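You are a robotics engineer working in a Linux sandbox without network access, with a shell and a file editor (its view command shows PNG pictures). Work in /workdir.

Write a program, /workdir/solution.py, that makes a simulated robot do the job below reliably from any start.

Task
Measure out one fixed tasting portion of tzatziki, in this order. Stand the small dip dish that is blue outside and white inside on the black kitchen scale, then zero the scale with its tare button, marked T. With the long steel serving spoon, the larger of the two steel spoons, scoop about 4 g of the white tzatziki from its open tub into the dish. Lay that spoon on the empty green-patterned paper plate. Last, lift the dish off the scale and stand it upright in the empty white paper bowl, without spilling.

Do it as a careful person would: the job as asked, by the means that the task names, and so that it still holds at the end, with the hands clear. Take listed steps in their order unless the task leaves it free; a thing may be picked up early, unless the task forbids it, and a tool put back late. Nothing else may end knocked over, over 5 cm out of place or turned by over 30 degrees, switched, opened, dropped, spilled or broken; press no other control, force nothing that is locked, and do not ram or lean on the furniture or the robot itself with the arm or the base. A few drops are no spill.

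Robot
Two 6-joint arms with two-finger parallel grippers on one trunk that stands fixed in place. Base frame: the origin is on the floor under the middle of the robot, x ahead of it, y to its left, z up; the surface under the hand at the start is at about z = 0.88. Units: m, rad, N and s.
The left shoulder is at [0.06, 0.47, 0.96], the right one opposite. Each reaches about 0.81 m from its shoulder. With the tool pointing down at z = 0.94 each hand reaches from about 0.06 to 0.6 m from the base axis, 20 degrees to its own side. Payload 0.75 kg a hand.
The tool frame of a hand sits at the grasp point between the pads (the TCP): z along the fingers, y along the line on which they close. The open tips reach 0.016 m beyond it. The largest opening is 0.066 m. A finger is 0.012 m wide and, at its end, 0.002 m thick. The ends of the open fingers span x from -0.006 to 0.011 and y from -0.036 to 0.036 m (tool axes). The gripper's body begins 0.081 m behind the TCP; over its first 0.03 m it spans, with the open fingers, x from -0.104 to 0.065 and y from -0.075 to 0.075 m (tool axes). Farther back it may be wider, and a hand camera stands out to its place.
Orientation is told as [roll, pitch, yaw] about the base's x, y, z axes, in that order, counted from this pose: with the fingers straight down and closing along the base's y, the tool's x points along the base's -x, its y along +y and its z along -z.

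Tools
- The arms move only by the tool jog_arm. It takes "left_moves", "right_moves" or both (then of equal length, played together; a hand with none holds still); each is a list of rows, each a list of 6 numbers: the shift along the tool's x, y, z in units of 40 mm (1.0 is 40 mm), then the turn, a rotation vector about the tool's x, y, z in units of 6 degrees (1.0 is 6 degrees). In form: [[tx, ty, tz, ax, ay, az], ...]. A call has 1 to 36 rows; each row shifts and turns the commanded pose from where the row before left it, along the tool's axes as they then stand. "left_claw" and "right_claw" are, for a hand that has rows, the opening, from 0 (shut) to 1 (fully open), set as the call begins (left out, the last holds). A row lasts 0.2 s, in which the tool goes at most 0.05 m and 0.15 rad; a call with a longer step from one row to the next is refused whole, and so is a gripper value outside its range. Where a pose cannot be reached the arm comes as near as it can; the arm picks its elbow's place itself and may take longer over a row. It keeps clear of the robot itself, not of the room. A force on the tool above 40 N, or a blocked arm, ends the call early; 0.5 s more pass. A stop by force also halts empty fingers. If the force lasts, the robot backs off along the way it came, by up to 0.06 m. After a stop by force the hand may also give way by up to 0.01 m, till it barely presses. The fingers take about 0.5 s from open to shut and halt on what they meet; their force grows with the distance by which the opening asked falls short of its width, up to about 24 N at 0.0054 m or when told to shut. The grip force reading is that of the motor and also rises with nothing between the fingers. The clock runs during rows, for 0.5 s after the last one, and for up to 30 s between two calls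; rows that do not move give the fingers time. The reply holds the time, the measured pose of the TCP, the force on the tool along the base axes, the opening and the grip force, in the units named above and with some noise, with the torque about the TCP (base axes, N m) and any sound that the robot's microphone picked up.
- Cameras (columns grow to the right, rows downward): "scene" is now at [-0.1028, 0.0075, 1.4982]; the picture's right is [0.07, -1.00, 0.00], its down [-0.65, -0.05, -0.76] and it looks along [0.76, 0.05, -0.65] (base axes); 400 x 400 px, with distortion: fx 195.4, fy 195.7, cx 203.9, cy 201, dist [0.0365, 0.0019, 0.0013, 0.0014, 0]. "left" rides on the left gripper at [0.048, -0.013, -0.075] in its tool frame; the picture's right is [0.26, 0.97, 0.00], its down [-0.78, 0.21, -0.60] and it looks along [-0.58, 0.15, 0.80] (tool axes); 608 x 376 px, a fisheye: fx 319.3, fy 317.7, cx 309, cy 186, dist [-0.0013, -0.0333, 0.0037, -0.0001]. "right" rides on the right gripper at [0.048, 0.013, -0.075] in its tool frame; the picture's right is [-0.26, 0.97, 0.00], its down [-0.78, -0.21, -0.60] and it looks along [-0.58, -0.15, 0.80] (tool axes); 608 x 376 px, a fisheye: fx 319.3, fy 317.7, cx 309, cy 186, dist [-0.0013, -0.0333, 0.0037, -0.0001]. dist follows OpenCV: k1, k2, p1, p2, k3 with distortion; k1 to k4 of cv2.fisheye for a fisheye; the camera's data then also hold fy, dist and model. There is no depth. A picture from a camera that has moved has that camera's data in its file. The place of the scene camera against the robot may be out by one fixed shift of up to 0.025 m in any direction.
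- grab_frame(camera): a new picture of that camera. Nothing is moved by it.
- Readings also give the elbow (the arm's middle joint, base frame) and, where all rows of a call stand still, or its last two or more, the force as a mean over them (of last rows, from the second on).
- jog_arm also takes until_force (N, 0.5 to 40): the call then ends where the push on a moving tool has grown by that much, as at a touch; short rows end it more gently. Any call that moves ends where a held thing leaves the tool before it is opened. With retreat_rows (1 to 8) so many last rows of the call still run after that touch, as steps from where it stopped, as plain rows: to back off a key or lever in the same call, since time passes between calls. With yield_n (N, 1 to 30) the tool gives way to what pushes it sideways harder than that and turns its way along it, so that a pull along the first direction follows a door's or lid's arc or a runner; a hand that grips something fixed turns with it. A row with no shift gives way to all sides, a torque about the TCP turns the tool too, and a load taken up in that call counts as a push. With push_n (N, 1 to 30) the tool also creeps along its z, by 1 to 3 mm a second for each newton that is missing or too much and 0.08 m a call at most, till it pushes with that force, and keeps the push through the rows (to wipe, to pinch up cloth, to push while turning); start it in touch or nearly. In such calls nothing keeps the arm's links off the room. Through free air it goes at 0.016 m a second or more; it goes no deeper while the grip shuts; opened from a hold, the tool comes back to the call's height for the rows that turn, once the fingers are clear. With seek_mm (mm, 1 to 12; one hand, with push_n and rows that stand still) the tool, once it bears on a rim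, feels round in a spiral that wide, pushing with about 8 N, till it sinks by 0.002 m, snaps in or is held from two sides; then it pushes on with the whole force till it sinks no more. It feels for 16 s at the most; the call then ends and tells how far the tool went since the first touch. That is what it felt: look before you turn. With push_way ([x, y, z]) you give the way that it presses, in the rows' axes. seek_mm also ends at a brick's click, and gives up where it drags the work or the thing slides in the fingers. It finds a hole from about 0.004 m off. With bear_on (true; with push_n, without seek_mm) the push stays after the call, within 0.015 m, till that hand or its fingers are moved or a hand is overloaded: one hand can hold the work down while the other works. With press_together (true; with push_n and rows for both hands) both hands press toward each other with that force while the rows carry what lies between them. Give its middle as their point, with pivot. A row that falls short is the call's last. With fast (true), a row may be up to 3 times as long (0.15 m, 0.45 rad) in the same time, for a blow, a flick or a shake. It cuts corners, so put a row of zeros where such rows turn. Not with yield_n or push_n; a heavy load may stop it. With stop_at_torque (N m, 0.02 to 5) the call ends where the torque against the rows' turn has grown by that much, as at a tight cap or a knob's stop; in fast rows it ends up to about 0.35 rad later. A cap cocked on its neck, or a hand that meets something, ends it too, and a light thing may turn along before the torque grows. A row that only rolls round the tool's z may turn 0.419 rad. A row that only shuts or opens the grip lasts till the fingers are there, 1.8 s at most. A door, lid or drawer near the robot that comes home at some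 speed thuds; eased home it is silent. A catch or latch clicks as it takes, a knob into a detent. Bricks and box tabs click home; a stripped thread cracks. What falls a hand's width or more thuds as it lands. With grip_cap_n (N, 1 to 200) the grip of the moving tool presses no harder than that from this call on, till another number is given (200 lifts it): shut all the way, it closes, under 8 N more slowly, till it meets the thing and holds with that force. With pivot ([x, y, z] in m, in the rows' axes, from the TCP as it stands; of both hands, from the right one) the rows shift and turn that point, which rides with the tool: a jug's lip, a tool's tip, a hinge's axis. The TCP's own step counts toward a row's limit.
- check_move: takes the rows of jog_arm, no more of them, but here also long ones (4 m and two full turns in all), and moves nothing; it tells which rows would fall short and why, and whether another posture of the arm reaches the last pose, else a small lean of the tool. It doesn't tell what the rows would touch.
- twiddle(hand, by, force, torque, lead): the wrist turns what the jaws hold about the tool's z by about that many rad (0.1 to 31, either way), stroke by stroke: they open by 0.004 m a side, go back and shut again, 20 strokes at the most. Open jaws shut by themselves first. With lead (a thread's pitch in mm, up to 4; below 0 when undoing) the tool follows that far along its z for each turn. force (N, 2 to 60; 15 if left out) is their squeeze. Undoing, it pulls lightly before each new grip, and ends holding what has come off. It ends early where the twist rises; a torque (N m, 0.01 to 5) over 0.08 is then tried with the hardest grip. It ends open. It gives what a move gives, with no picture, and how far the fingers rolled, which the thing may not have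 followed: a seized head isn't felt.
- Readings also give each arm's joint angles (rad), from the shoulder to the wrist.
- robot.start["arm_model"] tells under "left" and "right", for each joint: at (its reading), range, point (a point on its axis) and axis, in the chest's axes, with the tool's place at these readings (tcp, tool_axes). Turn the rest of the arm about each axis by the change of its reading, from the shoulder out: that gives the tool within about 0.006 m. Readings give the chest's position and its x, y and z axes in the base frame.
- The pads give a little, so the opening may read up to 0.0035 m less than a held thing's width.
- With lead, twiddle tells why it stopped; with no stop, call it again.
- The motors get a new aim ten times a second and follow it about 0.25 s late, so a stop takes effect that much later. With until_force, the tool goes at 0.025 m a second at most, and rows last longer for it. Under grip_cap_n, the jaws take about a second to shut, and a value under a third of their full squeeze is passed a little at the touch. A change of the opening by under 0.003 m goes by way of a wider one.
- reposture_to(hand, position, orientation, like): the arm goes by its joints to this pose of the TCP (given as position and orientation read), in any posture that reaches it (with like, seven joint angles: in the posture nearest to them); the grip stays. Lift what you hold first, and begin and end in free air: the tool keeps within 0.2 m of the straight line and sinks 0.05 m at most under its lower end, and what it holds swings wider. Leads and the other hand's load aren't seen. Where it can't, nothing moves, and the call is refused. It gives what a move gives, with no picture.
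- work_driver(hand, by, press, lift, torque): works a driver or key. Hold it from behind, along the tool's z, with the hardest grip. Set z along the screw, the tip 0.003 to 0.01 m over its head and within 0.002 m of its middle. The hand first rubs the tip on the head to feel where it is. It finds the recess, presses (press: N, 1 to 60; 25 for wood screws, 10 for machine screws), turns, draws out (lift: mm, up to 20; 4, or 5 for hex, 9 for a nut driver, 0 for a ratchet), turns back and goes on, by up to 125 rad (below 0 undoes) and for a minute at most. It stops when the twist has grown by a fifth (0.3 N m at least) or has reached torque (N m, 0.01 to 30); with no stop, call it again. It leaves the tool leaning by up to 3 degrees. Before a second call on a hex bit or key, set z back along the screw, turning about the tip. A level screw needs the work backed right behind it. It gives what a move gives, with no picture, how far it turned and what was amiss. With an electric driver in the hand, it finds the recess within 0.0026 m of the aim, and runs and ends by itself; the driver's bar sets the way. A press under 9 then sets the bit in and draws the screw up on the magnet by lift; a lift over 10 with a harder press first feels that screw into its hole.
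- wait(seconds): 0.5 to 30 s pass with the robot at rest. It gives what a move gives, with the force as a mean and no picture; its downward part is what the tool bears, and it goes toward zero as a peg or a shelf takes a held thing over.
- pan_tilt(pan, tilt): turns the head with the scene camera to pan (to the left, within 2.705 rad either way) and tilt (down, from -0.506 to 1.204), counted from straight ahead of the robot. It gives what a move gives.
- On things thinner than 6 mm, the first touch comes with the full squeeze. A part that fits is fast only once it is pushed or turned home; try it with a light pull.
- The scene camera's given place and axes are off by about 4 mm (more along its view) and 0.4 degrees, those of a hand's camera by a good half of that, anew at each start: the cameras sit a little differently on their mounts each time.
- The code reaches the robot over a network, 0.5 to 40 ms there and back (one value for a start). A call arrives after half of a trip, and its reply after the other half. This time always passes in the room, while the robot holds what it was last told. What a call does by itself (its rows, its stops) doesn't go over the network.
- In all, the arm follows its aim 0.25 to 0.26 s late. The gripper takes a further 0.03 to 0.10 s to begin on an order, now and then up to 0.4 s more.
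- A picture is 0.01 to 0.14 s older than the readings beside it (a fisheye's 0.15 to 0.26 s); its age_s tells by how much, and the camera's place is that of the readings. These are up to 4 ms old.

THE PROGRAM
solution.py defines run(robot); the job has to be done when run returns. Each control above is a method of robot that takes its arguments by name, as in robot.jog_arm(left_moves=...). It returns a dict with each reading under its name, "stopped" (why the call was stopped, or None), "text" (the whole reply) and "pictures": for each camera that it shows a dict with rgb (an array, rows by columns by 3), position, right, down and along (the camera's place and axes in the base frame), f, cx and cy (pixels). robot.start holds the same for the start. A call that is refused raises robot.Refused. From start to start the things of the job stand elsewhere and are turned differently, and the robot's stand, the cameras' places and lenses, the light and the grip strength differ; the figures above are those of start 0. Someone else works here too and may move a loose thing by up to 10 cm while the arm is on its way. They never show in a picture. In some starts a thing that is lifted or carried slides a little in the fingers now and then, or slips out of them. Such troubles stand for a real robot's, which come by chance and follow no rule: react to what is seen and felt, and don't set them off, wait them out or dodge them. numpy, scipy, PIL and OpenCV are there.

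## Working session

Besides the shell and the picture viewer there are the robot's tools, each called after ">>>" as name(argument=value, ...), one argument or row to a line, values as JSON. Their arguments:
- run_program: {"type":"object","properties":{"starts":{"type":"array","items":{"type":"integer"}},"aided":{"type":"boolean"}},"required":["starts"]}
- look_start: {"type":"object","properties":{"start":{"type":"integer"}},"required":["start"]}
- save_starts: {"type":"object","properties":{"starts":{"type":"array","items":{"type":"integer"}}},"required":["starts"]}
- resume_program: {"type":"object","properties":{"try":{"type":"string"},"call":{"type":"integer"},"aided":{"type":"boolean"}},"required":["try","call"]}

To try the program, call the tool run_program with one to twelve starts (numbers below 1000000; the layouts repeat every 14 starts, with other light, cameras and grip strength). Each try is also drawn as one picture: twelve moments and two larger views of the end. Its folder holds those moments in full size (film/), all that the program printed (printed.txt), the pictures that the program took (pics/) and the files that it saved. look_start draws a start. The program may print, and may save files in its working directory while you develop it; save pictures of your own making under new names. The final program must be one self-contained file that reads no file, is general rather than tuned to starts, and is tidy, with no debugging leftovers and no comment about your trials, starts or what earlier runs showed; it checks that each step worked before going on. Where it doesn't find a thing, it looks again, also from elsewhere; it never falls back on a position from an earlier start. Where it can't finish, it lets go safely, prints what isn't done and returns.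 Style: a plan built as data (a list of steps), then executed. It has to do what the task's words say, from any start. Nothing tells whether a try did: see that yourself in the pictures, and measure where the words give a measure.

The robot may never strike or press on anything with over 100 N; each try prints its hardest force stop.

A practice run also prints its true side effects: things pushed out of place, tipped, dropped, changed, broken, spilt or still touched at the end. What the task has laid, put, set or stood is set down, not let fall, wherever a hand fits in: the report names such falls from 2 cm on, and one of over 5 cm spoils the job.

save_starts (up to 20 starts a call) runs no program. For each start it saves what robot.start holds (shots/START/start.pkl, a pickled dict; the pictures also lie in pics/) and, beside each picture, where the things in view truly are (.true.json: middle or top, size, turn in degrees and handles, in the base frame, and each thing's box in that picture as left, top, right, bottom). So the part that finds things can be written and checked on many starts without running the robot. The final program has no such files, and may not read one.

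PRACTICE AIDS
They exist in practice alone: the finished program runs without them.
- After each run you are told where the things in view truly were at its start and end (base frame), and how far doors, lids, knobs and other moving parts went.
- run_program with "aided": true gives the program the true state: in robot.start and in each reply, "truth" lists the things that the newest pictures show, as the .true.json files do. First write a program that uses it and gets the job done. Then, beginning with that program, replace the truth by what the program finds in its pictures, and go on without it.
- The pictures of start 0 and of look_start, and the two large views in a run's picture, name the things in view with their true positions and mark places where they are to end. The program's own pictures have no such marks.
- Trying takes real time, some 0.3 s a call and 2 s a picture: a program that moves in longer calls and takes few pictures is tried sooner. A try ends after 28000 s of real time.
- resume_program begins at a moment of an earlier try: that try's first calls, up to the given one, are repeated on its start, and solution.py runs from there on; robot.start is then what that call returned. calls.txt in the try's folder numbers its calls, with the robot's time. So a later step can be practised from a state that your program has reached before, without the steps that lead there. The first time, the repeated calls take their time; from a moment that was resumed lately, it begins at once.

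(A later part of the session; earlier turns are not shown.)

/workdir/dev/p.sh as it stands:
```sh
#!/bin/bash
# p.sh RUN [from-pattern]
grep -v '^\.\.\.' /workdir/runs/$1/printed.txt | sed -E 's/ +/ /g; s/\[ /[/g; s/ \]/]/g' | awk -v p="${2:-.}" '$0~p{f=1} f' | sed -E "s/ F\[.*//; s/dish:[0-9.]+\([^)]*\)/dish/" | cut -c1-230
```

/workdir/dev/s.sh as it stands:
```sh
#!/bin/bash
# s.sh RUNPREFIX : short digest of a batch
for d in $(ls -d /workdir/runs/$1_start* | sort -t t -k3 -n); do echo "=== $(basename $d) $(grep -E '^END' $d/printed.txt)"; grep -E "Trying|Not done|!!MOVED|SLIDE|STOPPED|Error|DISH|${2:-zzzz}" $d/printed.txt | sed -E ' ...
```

>>> run_program(
  starts=[2,3,10,11],
  aided=true,
)

```text
start 2: the program ran to its end; ended at 221 s after 162 calls; force stops 0; side effects: none; picture: runs/038_start2/film.png
truly, at the start (base frame, m): dip dish middle [0.287, -0.058, 0.895], turned 33.0 degrees; kitchen scale pan top [0.498, -0.2, 0.898], turned -90.0 degrees; kitchen scale tare button middle [0.394, -0.255, 0.899], slid to -0.0 (shut 0.0, open 0.002); serving spoon middle [0.315, 0.083, 0.89], turned 0.0 degrees; tzatziki tub middle [0.536, 0.029, 0.914], turned 83.0 degrees; paper plate middle [0.383, 0.314, 0.891], turned -82.0 degrees; paper bowl middle [0.31, -0.34, 0.901], turned -90.0 degrees; kitchen scale middle [0.48, -0.2, 0.889], turned -90.0 degrees
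truly, at the end (base frame, m): dip dish middle [0.291, -0.343, 0.897], turned 33.0 degrees; kitchen scale pan top [0.498, -0.2, 0.898], turned -90.0 degrees; serving spoon middle [0.355, 0.3, 0.903], turned 27.0 degrees; tzatziki tub middle [0.536, 0.029, 0.914], turned 83.0 degrees; paper plate middle [0.389, 0.318, 0.891], turned -82.0 degrees; paper bowl middle [0.294, -0.341, 0.901], turned -88.0 degrees; kitchen scale middle [0.48, -0.2, 0.889], turned -90.0 degrees
truly, parts that move: kitchen scale tare button slides from 0 (shut) to 2 (open) mm: -0 at the start, -0 to 2 on the way, -0 at the end
.1]
    m c157 right n1 to[ 233.5 -336.9  947.8] miss[-6.9 -2.8 -0.9][-0.1  0.8  0.7] w23.5 F[3.0, -0.3, -10.2]
    m c159 right n1 to[ 233.5 -336.9 1007.8] miss[-7.  -2.8 -0.8][0.3 0.9 0.7] w66.0 F[1.1, 1.1, -10.4]
  !!MOVED paper bowl [ 310. -340.  901.] [-16.  -1.   0.] -88.0
  L51 c160 t216 right plate:0.94 [bowl 0.6] tub:0.94 dish:1.00([-1.8 -0.6  1.1] tilt0/0) scale:0.70
    m c161 right n1 to[ 226. -340. 1060.] miss[-3.3 -2.2  0.1][-0.3  0.1  0.2] w66.0 F[3.6, 0.4, -9.3]
    m c162 right n1 to[ 270. -420. 1120.] miss[10.9 -4.9 -6.7][3.2 0.7 1.9] w66.0 F[-9.1, -0.3, -11.1]
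END real 547
............................................................................................................................................................................................................................................................................................................................................................................................................................................................................................................................................................................................................................................................................................................................................................................................................................................................................................................................................................................................................................................................................................................................................................................................................................................................................................................................................................................................................................................................................................................................................................................................................................................................................................................................................................................................................................................................................................................................................................................

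start 3: the program ran to its end; ended at 201 s after 145 calls; force stops 0; side effects: none; picture: runs/038_start3/film.png
truly, at the start (base frame, m): dip dish middle [0.268, 0.035, 0.895], turned -114.0 degrees; kitchen scale pan top [0.498, -0.1, 0.898], turned -90.0 degrees; kitchen scale tare button middle [0.394, -0.155, 0.899], slid to -0.0 (shut 0.0, open 0.002); serving spoon middle [0.315, 0.183, 0.89], turned 0.0 degrees; tzatziki tub middle [0.51, 0.067, 0.914], turned -167.0 degrees; paper plate middle [0.396, 0.373, 0.891], turned -178.0 degrees; paper bowl middle [0.31, -0.24, 0.901], turned -90.0 degrees; kitchen scale middle [0.48, -0.1, 0.889], turned -90.0 degrees; tzatziki tub lid middle [0.7, 0.15, 0.885], turned -90.0 degrees
truly, at the end (base frame, m): dip dish middle [0.288, -0.243, 0.897], turned -123.0 degrees; kitchen scale pan top [0.498, -0.1, 0.898], turned -90.0 degrees; kitchen scale tare button middle [0.394, -0.155, 0.899], slid to -0.0 (shut 0.0, open 0.002); serving spoon middle [0.366, 0.359, 0.903], turned 31.0 degrees; tzatziki tub middle [0.51, 0.067, 0.914], turned -167.0 degrees; paper plate middle [0.403, 0.378, 0.891], turned 179.0 degrees; paper bowl middle [0.289, -0.244, 0.901], turned -92.0 degrees; kitchen scale middle [0.48, -0.1, 0.889], turned -90.0 degrees
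truly, parts that move: kitchen scale tare button slides from 0 (shut) to 2 (open) mm: -0 at the start, -0 to 2 on the way, -0 at the end
   m c140 right n1 to[ 248.1 -241.   943.5] miss[-1.9 -2.5 -4.7][-0.9  0.5 -0.5] w23.3 F[1.3, 0.1, -10.7]
    m c142 right n1 to[ 248.1 -241.  1003.5] miss[ 0.1 -0.7 -2. ][-0.2  0.2  0.1] w65.6 F[1.1, 1.5, -9.8]
  !!MOVED paper bowl [ 310. -240.  901.] [-21.  -4.   0.] -92.0
  L46 c143 t195 right plate:1.00 [bowl 0.5] tub:0.98 dish:1.00([-3.4  2.   1.6] tilt0/0) scale:0.70
    m c144 right n1 to[ 247.5 -243.5 1060. ] miss[-0.4  0.8 -0.8][-0.  -0.1 -0.3] w65.6 F[-0.4, 2.1, -8.6]
    m c145 right n1 to[ 270. -420. 1120.] miss[ 3.6 -0.8 -1.9][0.4 0.6 0.1] w65.6 F[-9.3, -1.6, -10.9]
END real 504
...............................................................................................................................................................................................................................................................................................................................................................................................................................................................................................................................................................................................................................................................................................................................................................................................................................................................................................................................................................................................................................................................................................................................................................................................................................................................................................................................................................................................................................................................................................................................................................................................................................................................................................................................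.............................................................................................................................................................................................................................................

start 10: the program ran to its end; ended at 173 s after 129 calls; force stops 0; side effects: none; picture: runs/038_start10/film.png
truly, at the start (base frame, m): dip dish middle [0.438, -0.074, 0.895], turned 104.0 degrees; kitchen scale pan top [0.648, -0.2, 0.898], turned -90.0 degrees; kitchen scale tare button middle [0.544, -0.255, 0.899], slid to -0.0 (shut 0.0, open 0.002); serving spoon middle [0.465, 0.083, 0.89], turned 0.0 degrees; tzatziki tub middle [0.63, 0.0, 0.914], turned -90.0 degrees; paper plate middle [0.501, 0.346, 0.891], turned -44.0 degrees; paper bowl middle [0.46, -0.34, 0.901], turned -90.0 degrees; kitchen scale middle [0.63, -0.2, 0.889], turned -90.0 degrees
truly, at the end (base frame, m): dip dish middle [0.647, -0.198, 0.913], turned 124.0 degrees; kitchen scale pan top [0.648, -0.2, 0.898], turned -90.0 degrees; serving spoon middle [0.468, 0.327, 0.903], turned 27.0 degrees; tzatziki tub middle [0.63, 0.0, 0.914], turned -90.0 degrees; paper plate middle [0.507, 0.347, 0.891], turned -45.0 degrees; paper bowl middle [0.46, -0.34, 0.901], turned -90.0 degrees
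truly, parts that move: kitchen scale tare button slides from 0 (shut) to 2 (open) mm: -0 at the start, -0 to 2 on the way, -0 at the end
-2.6 -3.  -1. ] yaw-0.0 pitch5.5/6)
Trying to stand the dish in the bowl: the right arm can't reach there.
## checkpoint move_dish call 126 t 171.1 real 435
  L45 c127 t171 scene plate:0.98 bowl:1.00 tub:0.99 dish:1.00([ 0.6  0.2 -0.6] tilt0/0) scale:0.84 spoon:0.78(tip[-2.6 -2.9 -1.1] yaw-0.0 pitch5.5/6)
  L46 c128 t171 scene plate:0.98 bowl:1.00 tub:0.99 dish:1.00([ 0.6  0.2 -0.6] tilt0/0) scale:0.82 spoon:0.80(tip[-2.6 -2.9 -1.1] yaw0.0 pitch5.5/6)
Trying to stand the dish in the bowl: the right arm can't reach there.
Not done: stand the dish in the bowl; take the hands away.
END real 439
...............................................................................................................................................................................................................................................................................................................................................................................................................................................................................................................................................................................................................................................................................................................................................................................................................................................................................................................................................................................................................................................................................................................................................................................................................................................................................................................................................................................................................................................................................................................................................................................................................................................................................................................................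.............................................................................................................................................................................................................................................

start 11: the program ran to its end; ended at 210 s after 151 calls; force stops 0; side effects: none; picture: runs/038_start11/film.png
truly, at the start (base frame, m): dip dish middle [0.283, -0.212, 0.895], turned 88.0 degrees; kitchen scale pan top [0.498, -0.25, 0.898], turned -90.0 degrees; kitchen scale tare button middle [0.394, -0.305, 0.899], slid to -0.0 (shut 0.0, open 0.002); serving spoon middle [0.315, 0.033, 0.89], turned 0.0 degrees; tzatziki tub middle [0.559, -0.077, 0.914], turned 178.0 degrees; paper plate middle [0.37, 0.277, 0.891], turned 17.0 degrees; paper bowl middle [0.31, -0.39, 0.901], turned -90.0 degrees; kitchen scale middle [0.48, -0.25, 0.889], turned -90.0 degrees; tzatziki tub lid middle [0.7, 0.0, 0.885], turned -90.0 degrees
truly, at the end (base frame, m): dip dish middle [0.297, -0.387, 0.897], turned 78.0 degrees; kitchen scale pan top [0.498, -0.25, 0.898], turned -90.0 degrees; serving spoon middle [0.357, 0.244, 0.903], turned 18.0 degrees; tzatziki tub middle [0.559, -0.077, 0.914], turned 178.0 degrees; paper plate middle [0.391, 0.272, 0.891], turned 15.0 degrees; paper bowl middle [0.298, -0.386, 0.901], turned -90.0 degrees; kitchen scale middle [0.48, -0.25, 0.889], turned -90.0 degrees
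truly, parts that move: kitchen scale tare button slides from 0 (shut) to 2 (open) mm: -0 at the start, -0 to 2 on the way, -0 at the end
.0, -1.8, 12.8]
    m c146 right n1 to[ 250.  -375.1  945.7] miss[-2.  -0.6 -0.1][-0.   0.2  0.2] w23.1 F[4.6, 1.7, -9.3]
    m c148 right n1 to[ 250.  -375.1 1005.7] miss[-0.5 -0.9 -0.3][ 0.1  0.4 -0. ] w66.0 F[4.8, 2.3, -7.9]
  !!MOVED paper bowl [ 310. -390.  901.] [-12.   4.   0.] -90.0
  L49 c149 t204 right [bowl 0.5] tub:0.93 dish:1.00([ 1.  -2.6  0.8] tilt0/0) scale:0.65
    m c150 right n1 to[ 249.3 -376.1 1060. ] miss[ 0.4 -1.8 -2.1][-0.1 -0.4 -0.2] w66.0 F[3.8, 1.9, -8.5]
    m c151 right n1 to[ 270. -420. 1120.] miss[2.7 2.5 0.5][0.4 0.7 0.2] w66.0 F[-8.6, -0.8, -9.8]
END real 637
...............................................................................................................................................................................................................................................................................................................................................................................................................................................................................................................................................................................................................................................................................................................................................................................................................................................................................................................................................................................................................................................................................................................................................................................................................................................................................................................................................................................................................................................................................................................................................................................................................................................................................................................................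.............................................................................................................................................................................................................................................
```

```bash
cd /workdir/dev; ./s.sh 038
```

```text
=== 038_start2 END real 547
 !!MOVED dip dish [287. -58. 895.] [54. 25. 0.] 34.0
 SLIDE spoon right camera
 DISH yaw -35.0 steepest 45
 SLIDE spoon left camera
 !!MOVED paper plate [383. 314. 891.] [6. 4. 0.] -82.0
 SLIDE dish right camera
 !!MOVED paper bowl [310. -340. 901.] [-16. -1. 0.] -88.0
=== 038_start3 END real 504
 SLIDE spoon right camera
 SLIDE spoon left camera
 DISH yaw -20.0 steepest 48
 !!MOVED paper plate [396. 373. 891.] [7. 5. 0.] 179.0
 !!MOVED paper bowl [310. -240. 901.] [-21. -4. 0.] -92.0
=== 038_start10 END real 439
 DISH yaw -40.0 steepest 37
 SLIDE spoon right camera
 !!MOVED paper plate [501. 346. 891.] [6. 1. 0.] -45.0
Trying to stand the dish in the bowl: the right arm can't reach there.
Trying to stand the dish in the bowl: the right arm can't reach there.
Trying to stand the dish in the bowl: the right arm can't reach there.
Trying to stand the dish in the bowl: the right arm can't reach there.
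Not done: stand the dish in the bowl; take the hands away.
=== 038_start11 END real 637
 !!MOVED dip dish [283. -212. 895.] [5. 59. 0.] 86.0
 !!MOVED dip dish [288. -153. 895.] [2. 31. 0.] 86.0
 SLIDE spoon left camera
 SLIDE spoon left camera
 SLIDE spoon left camera
 DISH yaw -45.0 steepest 40
Trying to give what is left on the spoon back to the tub: the left arm fell short.
 SLIDE spoon left camera
 !!MOVED paper plate [370. 277. 891.] [21. -5. 0.] 15.0
 !!MOVED paper bowl [310. -390. 901.] [-12. 4. 0.] -90.0
```

```bash
cd /workdir/dev; ./p.sh 038_start2 | sed -E 's/ (plate|bowl|tub|scale):[01]\.[0-9]+//g' | cut -c1-150 | sed -n '12,200p' | grep -vE '^ m ' | head -90
```

```text
 SEARCH scene spoon (array([288., 85., 880.]), '')
 L1 c6 t8 scene dish spoon:0.82(tip[-1.7 -1.7 0.5] yaw0.4 pitch-0.0/0)
 SEARCH scene tub False
 L2 c8 t12 left [scale 0.3]
 SEARCH left tub False
 L3 c10 t15 left
 SEARCH left tub (array([510.9, 1.8, 880.]), '')
 L4 c13 t20 left spoon:0.83(tip[0.9 -2.3 0.8] yaw-0.6 pitch-0.1/0)
 L5 c14 t20 right dish
## checkpoint move_dish call 14 t 19.7 real 44
 L6 c15 t20 scene dish spoon:0.80(tip[-0.4 0.6 1.] yaw-0.3 pitch-0.1/0)
 L7 c16 t20 scene dish spoon:0.78(tip[-0.4 0.7 1.] yaw-0.4 pitch-0.1/0)
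 L8 c19 t25 right dish spoon:0.87(tip[1.3 0.1 0.6] yaw-0.4 pitch-0.2/0)
 !!MOVED dip dish [287. -58. 895.] [54. 25. 0.] 34.0
 L9 c21 t26 right [dish 0.9]([-53.1 -24.4 0.6] tilt0/0) spoon:0.95(tip[1.5 -0.3 0.2] yaw-0.5 pitch-0.0/0)
 SEARCH right dish (array([333.7, -34.6, 880.1]), array([54.6, 25.5, -0.2]))
 L10 c24 t29 right dish spoon:0.80(tip[0.8 -0.1 -0.] yaw-0.5 pitch0.0/0)
 L11 c26 t30 right dish spoon:0.93(tip[1. -0.1 0.] yaw-0.5 pitch0.0/0)
 L12 c33 t38 right dish
 L13 c37 t45 right dish
 L14 c38 t45 scene [dish 0.4]([-0.9 -1.7 2.] tilt1/0) spoon:0.82(tip[1.3 -0.1 0.] yaw-0.5 pitch0.0/0)
## checkpoint set_dish_down call 38 t 45.0 real 124
 L15 c47 t57 right dish spoon:0.82(tip[1.6 0.1 0.5] yaw-0.5 pitch-0.1/0)
## checkpoint tare call 47 t 56.8 real 149
 L16 c48 t57 scene dish spoon:0.80(tip[1.5 0.2 0.3] yaw-0.5 pitch-0.1/0)
 L17 c50 t60 right dish
 L18 c52 t61 right [bowl 0.3] dish
 L19 c60 t73 right
 display 0 (0 0.92, 8 0.84)
## checkpoint measure call 60 t 72.8 real 180
## checkpoint take_spoon call 60 t 72.8 real 180
 L20 c61 t73 scene dish spoon:0.80(tip[1.3 0.2 0.3] yaw-0.4 pitch-0.1/0)
 L21 c62 t73 scene dish spoon:0.81(tip[1.3 0.2 0.3] yaw-0.4 pitch-0.1/0)
 L22 c65 t77 left spoon:0.88(tip[1.8 0.1 0.4] yaw-0.4 pitch-0.1/0)
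 L23 c67 t83 left dish spoon:0.92(tip[1.8 0.2 0.6] yaw-0.4 pitch-0.1/0)
 L24 c69 t84 left dish spoon:0.85(tip[1.5 0.3 0.7] yaw-0.4 pitch-0.1/0)
 L25 c72 t88 left [bowl 0.8] [dish 0.8]([0.4 0.6 -0.3] tilt0/0) [scale 1.0] spoon:0.78(tip[1.8 0.5 0.3] yaw-0.3 pitch0.0/0)
 L26 c76 t93 left spoon:0.91(tip[0.1 0.2 -2.7] yaw-0.5 pitch12.7/12)
 L27 c77 t93 right [bowl 0.3] dish
 L28 c78 t93 scene dish spoon:0.57(tip[2.8 -0.5 -2.8] yaw-0.6 pitch12.7/12)
 L29 c81 t99 left spoon:0.87(tip[-1.3 0.9 -1.5] yaw0.5 pitch28.7/28)
 L30 c82 t99 right [bowl 0.3] dish spoon:0.84(tip[0.8 -0.2 -2.9] yaw0.9 pitch28.9/28)
 L31 c86 t103 left spoon:0.76(tip[0.9 -1.5 -1.2] yaw-0.5 pitch27.4/27)
 L32 c87 t103 right [bowl 0.3] dish spoon:0.76(tip[1.5 -2.3 -1.5] yaw-0.6 pitch27.3/27)
 L33 c91 t111 left dish spoon:0.78(tip[0.8 1.7 -0.1] yaw-0.0 pitch13.8/14)
 SLIDE spoon right camera
 L34 c92 t111 right [bowl 0.3] dish spoon:0.86(tip[8.1 5.8 0.3] yaw2.4 pitch13.1/14)
 DISH yaw -35.0 steepest 45
 L35 c96 t116 right
 display 0 (0 0.92, 8 0.85)
 L36 c99 t122 right
 display 0 (0 0.91, 9 0.84)
 L37 c101 t125 right
 display 0 (0 0.93, 8 0.84)
## checkpoint empty_spoon call 101 t 124.8 real 317
 L38 c105 t131 left spoon:0.87(tip[3.4 -0.2 1.9] yaw1.7 pitch12.8/14)
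 L39 c106 t131 right [bowl 0.3] dish spoon:0.71(tip[6. -1.6 1.5] yaw1.4 pitch13.1/14)
## checkpoint lay_spoon call 110 t 145.3 real 375
 L40 c111 t145 scene dish spoon:0.72(tip[8.7 10.7 -3.7] yaw5.3 pitch13.7/14)
## checkpoint take_spoon call 111 t 145.3 real 376
 SLIDE spoon left camera
 L41 c114 t153 left spoon:0.87(tip[7.4 0.9 0.1] yaw2.5 pitch22.2/23)
 L42 c115 t153 right [bowl 0.3] dish spoon:0.80(tip[6.2 0.5 -0.1] yaw2.3 pitch22.2/23)
## checkpoint set_spoon_down call 116 t 155.1 real 414
 !!MOVED paper plate [383. 314. 891.] [6. 4. 0.] -82.0
 L43 c126 t176 scene dish spoon:0.87(tip[5.5 -0.8 -0.7] yaw-0.4 pitch6.0/6)
## checkpoint move_dish call 126 t 176.0 real 449
 L44 c127 t176 scene dish spoon:0.86(tip[5.9 -0.6 -1.3] yaw-0.4 pitch6.3/6)
 L45 c128 t176 scene dish spoon:0.84(tip[6.2 -0.3 -1.9] yaw-0.3 pitch6.5/6)
 L46 c131 t183 right dish spoon:0.88(tip[6.5 -0.2 -2.4] yaw-0.4 pitch6.9/6)
 L47 c134 t185 right dish
 SLIDE dish right camera
 L48 c143 t195 right dish
 L49 c147 t202 right dish
 L50 c148 t202 scene [dish 0.7]([1.7 0.4 -2.1] tilt3/5) spoon:0.85(tip[5. -0.3 -2.2] yaw-0.2 pitch6.8/6)
## checkpoint set_dish_down call 148 t 201.9 real 509
 !!MOVED paper bowl [310. -340. 901.] [-16. -1. 0.] -88.0
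 L51 c160 t216 right [bowl 0.6] dish
END real 547
```

```bash
cd /workdir/dev; ./p.sh 038_start11 "checkpoint measure" | sed -E 's/ (plate|bowl|tub|scale):[01]\.[0-9]+//g' | cut -c1-150 | head -100
```

```text
## checkpoint measure call 51 t 62.9 real 156
## checkpoint take_spoon call 51 t 62.9 real 156
 L18 c52 t63 scene dish spoon:0.76(tip[-2.9 -0. -0.1] yaw0.7 pitch-0.1/0)
 L19 c53 t63 scene dish spoon:0.77(tip[-3. -0.1 -0.1] yaw0.7 pitch-0.1/0)
 m c55 left n2 to[256.1 32.7 1049.2] miss[-1.1 -2.9 -3.1][-0.1 -0. -0.3] w66.0
 L20 c56 t68 left spoon:0.92(tip[-2.1 -0. 0.1] yaw0.5 pitch-0.1/0)
 m c57 left n1 to[168.6 31.8 1021.2] miss[0.5 2. 0.][0. -0.6 -0.1] w66.0
 L21 c58 t73 left dish spoon:0.89(tip[-1.5 0.3 0.2] yaw0.5 pitch-0.1/0)
 m c59 left n1 to[144.8 32. 946.3] miss[2.1 1. 2.5][0. -0.1 0.3] w66.0
 L22 c60 t75 left dish spoon:0.82(tip[-1.5 0.3 0.4] yaw0.4 pitch-0.1/0)
 m c62 left n1 to[148.1 32.2 898.2] miss[-0. -0.4 2.][0.1 -0.1 0.2] w46.1
 L23 c63 t78 left [bowl 0.8] [dish 1.0]([0.2 0.7 -0.5] tilt0/0) [scale 1.0] spoon:0.91(tip[-1.3 0.4 0.3] yaw0.4 pitch-0.0/0)
 m c68 left n5 to[190.5 32.7 881.2] miss[-4.8 0.4 0.8][0.3 0.1 -0.1] w46.1
 m c70 left n1 to[190.5 32.7 931.2] miss[0.8 -0.9 -1.5][0.2 0.5 0.1] w1.4
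 L24 c71 t87 left spoon:0.78(tip[-3.1 -0. -3.] yaw-0.2 pitch9.0/9)
 L25 c72 t87 right dish
 L26 c73 t87 scene dish [spoon 0.9](tip[-3.1 0.9 -3.1] yaw-0.2 pitch9.0/9)
 m c74 left n1 to[447.3 32.6 995.] miss[-0.8 -2.7 -0.1][0.8 -0.9 -0.] w1.4
 m c75 left n1 to[585.9 -86.5 995.] miss[-1.5 14.2 5.4][-0.6 -0.1 1.4] w1.4
 SLIDE spoon left camera
 L27 c76 t93 left spoon:0.81(tip[-5.6 2.2 -0.8] yaw-0.5 pitch28.5/27)
 L28 c77 t93 right dish spoon:0.88(tip[-0.6 -1.3 -4.4] yaw-0.3 pitch28.7/27)
 m c78 left n1 to[586. -86.4 960.] miss[-0.8 -1. -1.9][-0.1 0.3 -0.2] w1.4
 m c79 left n1 to[586. -86.4 936.] miss[-1.5 -0.9 -3.1][0.1 0.4 -0.4] w1.4
 SLIDE spoon left camera
 L29 c80 t97 left spoon:0.79(tip[1.2 4.4 0.1] yaw1.7 pitch27.0/27)
 L30 c81 t97 right [plate 0.3] dish spoon:0.79(tip[1.6 3.6 -0.3] yaw1.8 pitch26.8/27)
 m c82 left n1 to[582.4 -85.2 960.] miss[-1.7 -0. -8.6][0.8 0.5 0.] w1.4
 m c83 left n1 to[580.6 -85.2 995.] miss[1.4 -0.4 4.9][-0.2 -0.9 0.1] w1.4
 m c84 left n1 to[503.9 -256.1 995.] miss[-2.6 5.7 -12.1][1.6 1.7 -0.] w1.4
 SLIDE spoon left camera
 L31 c85 t104 left dish spoon:0.88(tip[0. -1. -1.6] yaw-0.0 pitch16.3/16)
 L32 c86 t104 right [plate 0.3] dish spoon:0.92(tip[0.1 -0.1 -0.9] yaw-0.4 pitch16.4/16)
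 m c88 left n2 to[504. -255.8 952.] miss[0.2 1. -0.7][-0.1 0. 0.1] w1.4
 DISH yaw -45.0 steepest 40
 m c89 left n1 to[504. -255.8 948.] miss[5.5 1.5 -4.9][0.3 -0.7 0.9] w1.4
 m c90 left n1 to[504. -255.8 948.] miss[1.3 0.5 7.1][-0.5 -0. 0.1] w1.4
 L33 c91 t110 right
 display 0 (0 0.90, 9 0.82)
 m c93 left n2 to[504. -255.9 948.] miss[2.3 -0.6 1.7][-0.2 -0.3 0.4] w1.4
 m c94 left n1 to[504. -255.9 948.] miss[0.7 0.5 -10.4][0.8 0.5 -0.] w1.5
 L34 c95 t116 right
 display 0 (0 0.93, 8 0.85)
 m c96 left n1 to[509.6 -261.6 960.] miss[-8. 8.4 -16.][2.4 2. -0.2] w1.4
 L35 c97 t119 right
 display 0 (0 0.91, 8 0.84)
## checkpoint empty_spoon call 97 t 118.8 real 297
 m c98 left n1 to[501.6 -253.2 995.] miss[1.6 -1.3 -7.][0.5 -0.3 0.2] w1.4
Trying to give what is left on the spoon back to the tub: the left arm fell short.
 m c101 right n1 to[355.8 -329. 1060.] miss[-0.2 -1.4 -0.1][-0.2 -0.1 0.1] w66.0
 m c102 right n1 to[270. -420. 1120.] miss[0.5 -0. 0.6][0. -0.3 -0.1] w66.0
## checkpoint empty_spoon call 102 t 130.6 real 324
 SLIDE spoon left camera
 L36 c103 t131 left spoon:0.84(tip[-1.4 0.8 -4.1] yaw-0.1 pitch17.5/16)
 L37 c104 t131 right
 m c106 left n2 to[571.7 -92.9 965.] miss[0.4 -0.4 0.9][-0.4 0.2 -0.] w1.4
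 m c107 left n1 to[556.1 -77.3 952.] miss[-12.6 -1.6 -10.1][0.7 1.3 -1.2] w1.4
 m c108 left n1 to[556.1 -77.3 952.] miss[1.1 0.4 0.4][-0.1 -0.1 0.3] w1.4
 m c109 left n1 to[571.7 -92.9 970.] miss[0.6 -7.6 8.1][-0.5 -0.4 -0.7] w1.5
## checkpoint lay_spoon call 109 t 144.1 real 377
 L38 c110 t144 scene dish spoon:0.74(tip[7.9 7.7 -9.4] yaw3.8 pitch13.8/12)
## checkpoint take_spoon call 110 t 144.1 real 379
 m c111 left n1 to[568.3 -105.5 995.] miss[-1.7 1.1 -8.][0.4 0.3 0.1] w1.5
 m c112 left n1 to[448.8 327.8 995.] miss[-6.2 5. 1.][0.1 0.4 0.4] w1.4
 L39 c113 t153 left spoon:0.57(tip[-11.1 12.5 -2.7] yaw4.4 pitch22.0/21)
 L40 c114 t153 right
 m c115 left n1 to[448.9 327.6 930.] miss[1.1 0.7 0.9][0.1 0.2 0.2] w1.5
## checkpoint set_spoon_down call 115 t 155.0 real 436
 m c118 left n3 to[418.3 309.9 888.6] miss[1.1 -1.7 1.3][0.1 -0.2 -0.4] w1.4
 m c120 left n2 to[229.6 200.9 909.6] miss[0.6 -0.3 1.2][-0.2 0.1 -0.3] w7.7
 m c122 left n1 to[188. 176.9 939.6] miss[0.4 1.2 -1.7][0.3 -0.2 0.1] w19.7
 m c123 left n1 to[189.9 175.5 1060.] miss[-3.9 -1.7 -1.][-0.1 0.1 -0.5] w19.7
 m c124 left n1 to[270. 420. 1120.] miss[3.2 3.2 -0.6][-2.7 0. -0.6] w19.7
 !!MOVED paper plate [370. 277. 891.] [21. -5. 0.] 15.0
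 L41 c125 t173 scene dish spoon:0.88(tip[-3.2 1.7 -2.1] yaw1.0 pitch6.5/6)
## checkpoint move_dish call 125 t 172.8 real 493
 L42 c126 t173 scene dish spoon:0.87(tip[-2. 1.8 -3.4] yaw0.9 pitch7.1/6)
 L43 c127 t173 scene dish spoon:0.87(tip[-1.6 1.9 -4.1] yaw0.9 pitch7.3/6)
 m c128 right n1 to[445.9 -247.2 1034.9] miss[1.2 -0.7 -3.][-0.9 0.3 -0.] w66.0
 L44 c129 t178 right dish spoon:0.83(tip[-1.9 1.8 -2.9] yaw0.9 pitch7.2/6)
 m c130 right n1 to[445.3 -247.2 956.8] miss[2.2 0.6 0.9][0.3 -0.1 0.] w66.0
 L45 c131 t180 right dish
 m c133 right n1 to[446.5 -247.2 953.] miss[0.7 0.1 1.3][0.1 -0.2 -0.] w29.9
 m c134 right n1 to[454.7 -247.2 926.2] miss[-1.4 1.4 0.6][0.2 0.2 -0.1] w29.9
 m c137 right n2 to[454.2 -243.4 948.3] miss[-0.2 -0.6 0.5][-0.2 -0. 0.2] w7.1
 L46 c138 t188 right dish
 m c139 right n1 to[495.8 -247.3 942.] miss[2.1 0.7 1.7][0.3 -0.4 -0.2] w7.1
 m c140 right n1 to[306.3 -389.4 942.] miss[0.4 1.1 4.8][0.4 -0.8 0.3] w7.1
 L47 c141 t194 right dish
 L48 c142 t194 scene [dish 0.6]([2.5 -1. 0.4] tilt1/1) spoon:0.88(tip[-1.9 1.7 -3.] yaw0.9 pitch7.2/6)
## checkpoint set_dish_down call 142 t 193.7 real 574
 m c143 right n1 to[306.3 -389.4 890.8] miss[-0.2 -0.6 -1.4][0. 0.4 -0.2] w7.1
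 m c144 right n1 to[306.3 -389.4 880.8] miss[1.7 0.4 1.7][0.1 -0.4 -0.] w7.1
 m c146 right n1 to[250. -375.1 945.7] miss[-2. -0.6 -0.1][-0. 0.2 0.2] w23.1
 m c148 right n1 to[250. -375.1 1005.7] miss[-0.5 -0.9 -0.3][0.1 0.4 -0.] w66.0
 !!MOVED paper bowl [310. -390. 901.] [-12. 4. 0.] -90.0
 L49 c149 t204 right [bowl 0.5] dish
 m c150 right n1 to[249.3 -376.1 1060.] miss[0.4 -1.8 -2.1][-0.1 -0.4 -0.2] w66.0
 m c151 right n1 to[270. -420. 1120.] miss[2.7 2.5 0.5][0.4 0.7 0.2] w66.0
END real 637
```

```bash
cd /workdir/dev; wc -l src/*.py; cat mk.py; cat src/a_base.py src/f_body.py
```

```text
  103 src/a_base.py
  129 src/b_shapes.py
  183 src/c_picture.py
  241 src/d_world.py
   52 src/e_display.py
  135 src/f_body.py
  552 src/g_job.py
 1395 total
import sys,glob,base64,py_compile
# usage: mk.py [final] [resume=RUN:CALL] [first=N] [last=N] [exp=file] [quiet]
a=dict((x.split('=')+[1])[:2] for x in sys.argv[1:])
s=''.join(open(f).read() for f in sorted(glob.glob('/workdir/dev/src/[a-y]_*.py')))
if 'final' in a: s=''.join(l for l in s.splitlines(True) if 'picture.note' not in l)
else:
    s+=open('/workdir/dev/zdev.py').read()
    if 'resume' in a:
        r,c=a['resume'].split(':'); s+='RESUME=%r\n'%base64.b64encode(open(f'/workdir/runs/{r}/state_{c}.pkl','rb').read())
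    for k in('first','last'):
        if k in a: s+=f'{k.upper()}={a[k]}\n'
    if 'dry' in a: s+='DRY=True\n'
    if 'quiet' in a: s+='VERBOSE=False\n'
    if 'exp' in a: s+=open('/workdir/dev/'+a['exp']).read()+'\nEXPERIMENT=experiment\n'
open('/workdir/solution.py','w').write(s); py_compile.compile('/workdir/solution.py',doraise=True)
import itertools

import cv2
import numpy as np

HANDS = ("left", "right")
TABLE = 0.88
UP = np.array([0.0, 0.0, 1.0])


class Trouble(Exception):
    """A step did not work."""


# ---------------------------------------------------------------- poses (4 x 4 matrices)

def unit(v):
    return v / (np.linalg.norm(v, axis=-1, keepdims=True) + 1e-12)


def turn(vector):
    return cv2.Rodrigues(np.array(vector, float))[0]


def about(axis, degrees):
    return turn(np.eye(3)["xyz".index(axis)] * np.radians(degrees))


def pose(rotation=np.eye(3), position=(0, 0, 0)):
    matrix = np.eye(4)
    matrix[:3, :3], matrix[:3, 3] = rotation, position
    return matrix


def pose_of_axes(axes, position):
    u, _, v = np.linalg.svd(np.array(axes, float).T)
    return pose(u @ v, position)


def inverse(frame):
    return pose(frame[:3, :3].T, -frame[:3, :3].T @ frame[:3, 3])


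def carry(frame, points):
    return np.asarray(points) @ frame[:3, :3].T + frame[:3, 3]


def shifted(frame, shift):
    return pose(frame[:3, :3], frame[:3, 3] + shift)


def nudged(frame, twist):
    """The frame turned about its own origin by twist[:3] and shifted by twist[3:]."""
    return pose(turn(twist[:3]) @ frame[:3, :3], frame[:3, 3] + twist[3:])


def twist_between(start, end):
    rotation = cv2.Rodrigues(end[:3, :3] @ start[:3, :3].T)[0].ravel()
    return np.r_[rotation, end[:3, 3] - start[:3, 3]]


def bearing(vector):
    return np.degrees(np.arctan2(vector[1], vector[0]))


def spread(degrees, metres):
    """Standard deviations of a twist."""
    return np.r_[np.radians(degrees) * np.ones(3), np.array(metres) * np.ones(3)]


class Chain:
    """Kinematics of one arm, from the model that the robot gives."""

    def __init__(self, model, chest):
        self.used = [i for i, axis in enumerate(model["axis"]) if any(axis)]
        self.home = np.array(model["at"])[self.used]
        self.limits = np.array(model["range"])[self.used].T
        self.points = np.array(model["point"])[self.used] + chest
        self.axes = unit(np.array(model["axis"])[self.used])
        self.tool = pose_of_axes(model["tool_axes"], np.array(model["tcp"]) + chest)

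    def forward(self, joints):
        """The tool's pose, and a point on and the direction of each joint's axis."""
        frame, points, axes = np.eye(4), [], []
        for point, axis, angle in zip(self.points, self.axes, joints - self.home):
            points.append(carry(frame, point))
            axes.append(frame[:3, :3] @ axis)
            rotation = turn(axis * angle)
            frame = frame @ pose(rotation, point - rotation @ point)
        return frame @ self.tool, np.array(points), np.array(axes)

    def solve(self, goal, joints):
        """Joint angles near the given ones that reach the goal, or None."""
        weights = np.array([0.2, 0.2, 0.2, 1, 1, 1])
        for _ in range(30):
            tool, points, axes = self.forward(joints)
            error = twist_between(tool, goal) * weights
            if np.linalg.norm(error) < 1e-4:
                return joints
            slope = (np.hstack([axes, np.cross(axes, tool[:3, 3] - points)]) * weights).T
            step = np.linalg.solve(slope.T @ slope + 1e-5 * np.eye(6), slope.T @ error)
            joints = np.clip(joints + step * min(1, 0.4 / np.abs(step).max()), *self.limits)
        return None


# ---------------------------------------------------------------- moving and looking

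ROW_TIME = 0.2


def rows_between(start, end):
    twist = twist_between(start, end)
    count = int(max(np.linalg.norm(twist[:3]) / 0.14, np.linalg.norm(twist[3:]) / 0.047)) + 1
    rows = []
    for i in range(count):
        axes = nudged(start, twist * i / count)[:3, :3]
        rows.append((np.r_[twist[3:] @ axes / 0.04, np.degrees(twist[:3] @ axes) / 6] / count).tolist())
    return rows


class Body:
    """The robot, moved to true poses in spite of its joints' friction and reading errors."""

    FRICTION = np.radians([0.12, 0.85, 0.3, 0.2, 0.2, 0.12])

    def __init__(self, robot):
        self.robot, self.world = robot, World(robot.start)
        self.aim, self.lag, self.side = {}, {}, {}
        self.finger_looks = dict.fromkeys(HANDS, 0)
        for hand in HANDS:
            self.restart_aim(hand)

    def restart_aim(self, hand):
        self.aim[hand] = self.world.chains[hand].forward(self.world.joints[hand])[0]
        self.lag[hand], self.side[hand] = np.zeros(6), np.zeros(6)

    def order(self, hand, control, /, **arguments):
        try:
            reply = control(**arguments)
            self.world.read(reply)
            stopped = reply["stopped"]
        except self.robot.Refused as refusal:
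            stopped = str(refusal)
        if stopped:
            self.restart_aim(hand)
            raise Trouble(f"the {hand} arm didn't finish its move ({stopped})")

    def play(self, hand, rows, **options):
        chain = self.world.chains[hand]
        for first in range(0, len(rows), 36):
            self.order(hand, self.robot.jog_arm, **{f"{hand}_moves": rows[first:first + 36]}, **options)
        aimed = chain.solve(self.aim[hand], self.world.joints[hand])
        if aimed is None or np.abs(aimed - self.world.joints[hand]).max() > 0.12:
            self.restart_aim(hand)
            raise Trouble(f"the {hand} arm fell short")
        self.lag[hand] = aimed - self.world.joints[hand]

    def glide(self, hand, goals, grip, speed):
        """Takes the frame that has the pose grip in the tool through the goals, in straight lines."""
        chain, error = self.world.chains[hand], self.world.joint_error(hand)
        joints, here = self.world.joints[hand] + error, self.world.pose(hand) @ grip
        aim, side, rows = self.aim[hand], self.side[hand], []
        lever = 0.2 + np.linalg.norm(grip[:3, 3]) / 2
        for goal in goals:
            twist = twist_between(here, goal)
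            count = int(max(np.linalg.norm(twist[3:]), lever * np.linalg.norm(twist[:3])) / (speed * ROW_TIME)) + 1
            for i in range(1, count + 1):
                onward = chain.solve(nudged(here, twist * i / count) @ inverse(grip), joints)
                if onward is None or np.abs(onward - joints).max() > 0.6:
                    raise Trouble(f"the {hand} arm can't reach there")
                side, joints = np.clip(side + (onward - joints) / 0.002, -1, 1), onward
                lead = self.lag[hand] + (side - self.side[hand]) * self.FRICTION
                last, aim = aim, chain.forward(joints - error + lead)[0]
                rows += rows_between(last, aim)
            here = goal
        self.aim[hand], self.side[hand] = aim, side
        self.play(hand, rows + [[0] * 6])

    def move(self, hand, *goals, grip=np.eye(4), speed=0.15, within=0.02):
        """Glides through the goals and corrects till the last one is met."""
        self.glide(hand, goals, grip, speed)
        for _ in range(4):
            miss = twist_between(self.world.pose(hand) @ grip, goals[-1])
            if np.linalg.norm(miss * [0.15, 0.15, 0.15, 1, 1, 1]) < within:
                break
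            self.glide(hand, goals[-1:], grip, min(speed, 0.05))

    def swing(self, hand, goal):
        """Takes an empty hand to a pose that points down: by its joints, if the straight way fails."""
        try:
            self.move(hand, goal)
        except Trouble:
            chain, like = self.world.chains[hand], np.zeros(7)
            like[chain.used] = chain.solve(goal, chain.home)
            self.order(hand, self.robot.reposture_to, hand=hand, position=goal[:3, 3].tolist(), orientation=[0, 0, 0],
                       like=like.tolist())
            self.restart_aim(hand)

    def set_claw(self, hand, opening):
        self.play(hand, [[0] * 6] * 4, **{f"{hand}_claw": opening})

    def open_wide(self, hand):
        if self.world.opening[hand] < FULL_OPENING - 0.002:
            self.set_claw(hand, 1)

    def wait(self, seconds):
        self.world.read(self.robot.wait(seconds=seconds))

    def strain(self, hand, tools):
        """How near the arm comes to its limits at these tool poses."""
        chain, joints, total = self.world.chains[hand], self.world.joints[hand], 0
        for tool in tools:
            joints = chain.solve(tool, joints)
            if joints is None:
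                return np.inf
            points = chain.forward(joints)[1]
            reach = np.linalg.norm(points[4] - points[1])
            room = np.minimum(joints - chain.limits[0], chain.limits[1] - joints)
            excess = np.r_[(reach - 0.53) / 0.025, (0.27 - reach) / 0.04, (0.65 - joints[4]) / 0.15, (0.35 - room) / 0.12]
            total += np.sum(np.maximum(excess, 0) ** 2)
        return total

    def reaches(self, hand, tool):
        chain = self.world.chains[hand]
        joints = chain.solve(tool, self.world.joints[hand])
        return joints is not None and np.linalg.norm(np.subtract(*chain.forward(joints)[1][[4, 1]])) < 0.585

    def easiest(self, hand, tools_at, liked, span):
        """The heading, within span degrees of the liked one, at which the arm is most at ease."""
        return min(liked + np.arange(-span, span + 1, 5.0),
                   key=lambda yaw: self.strain(hand, tools_at(yaw)) + ((yaw - liked) / 20) ** 2)

    def look(self, view, names=THINGS):
        """Takes a picture into the world; gives it and the sightings in it."""
        picture = self.world.picture(self.robot.grab_frame(camera=view)["pictures"][view], view)
        if view in HANDS and self.finger_looks[view] < 2 and self.world.opening[view] > FULL_OPENING - 0.0005:
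            self.finger_looks[view] += self.world.observe_fingers(picture, view)
        return picture, self.world.observe(picture, view, names)
```

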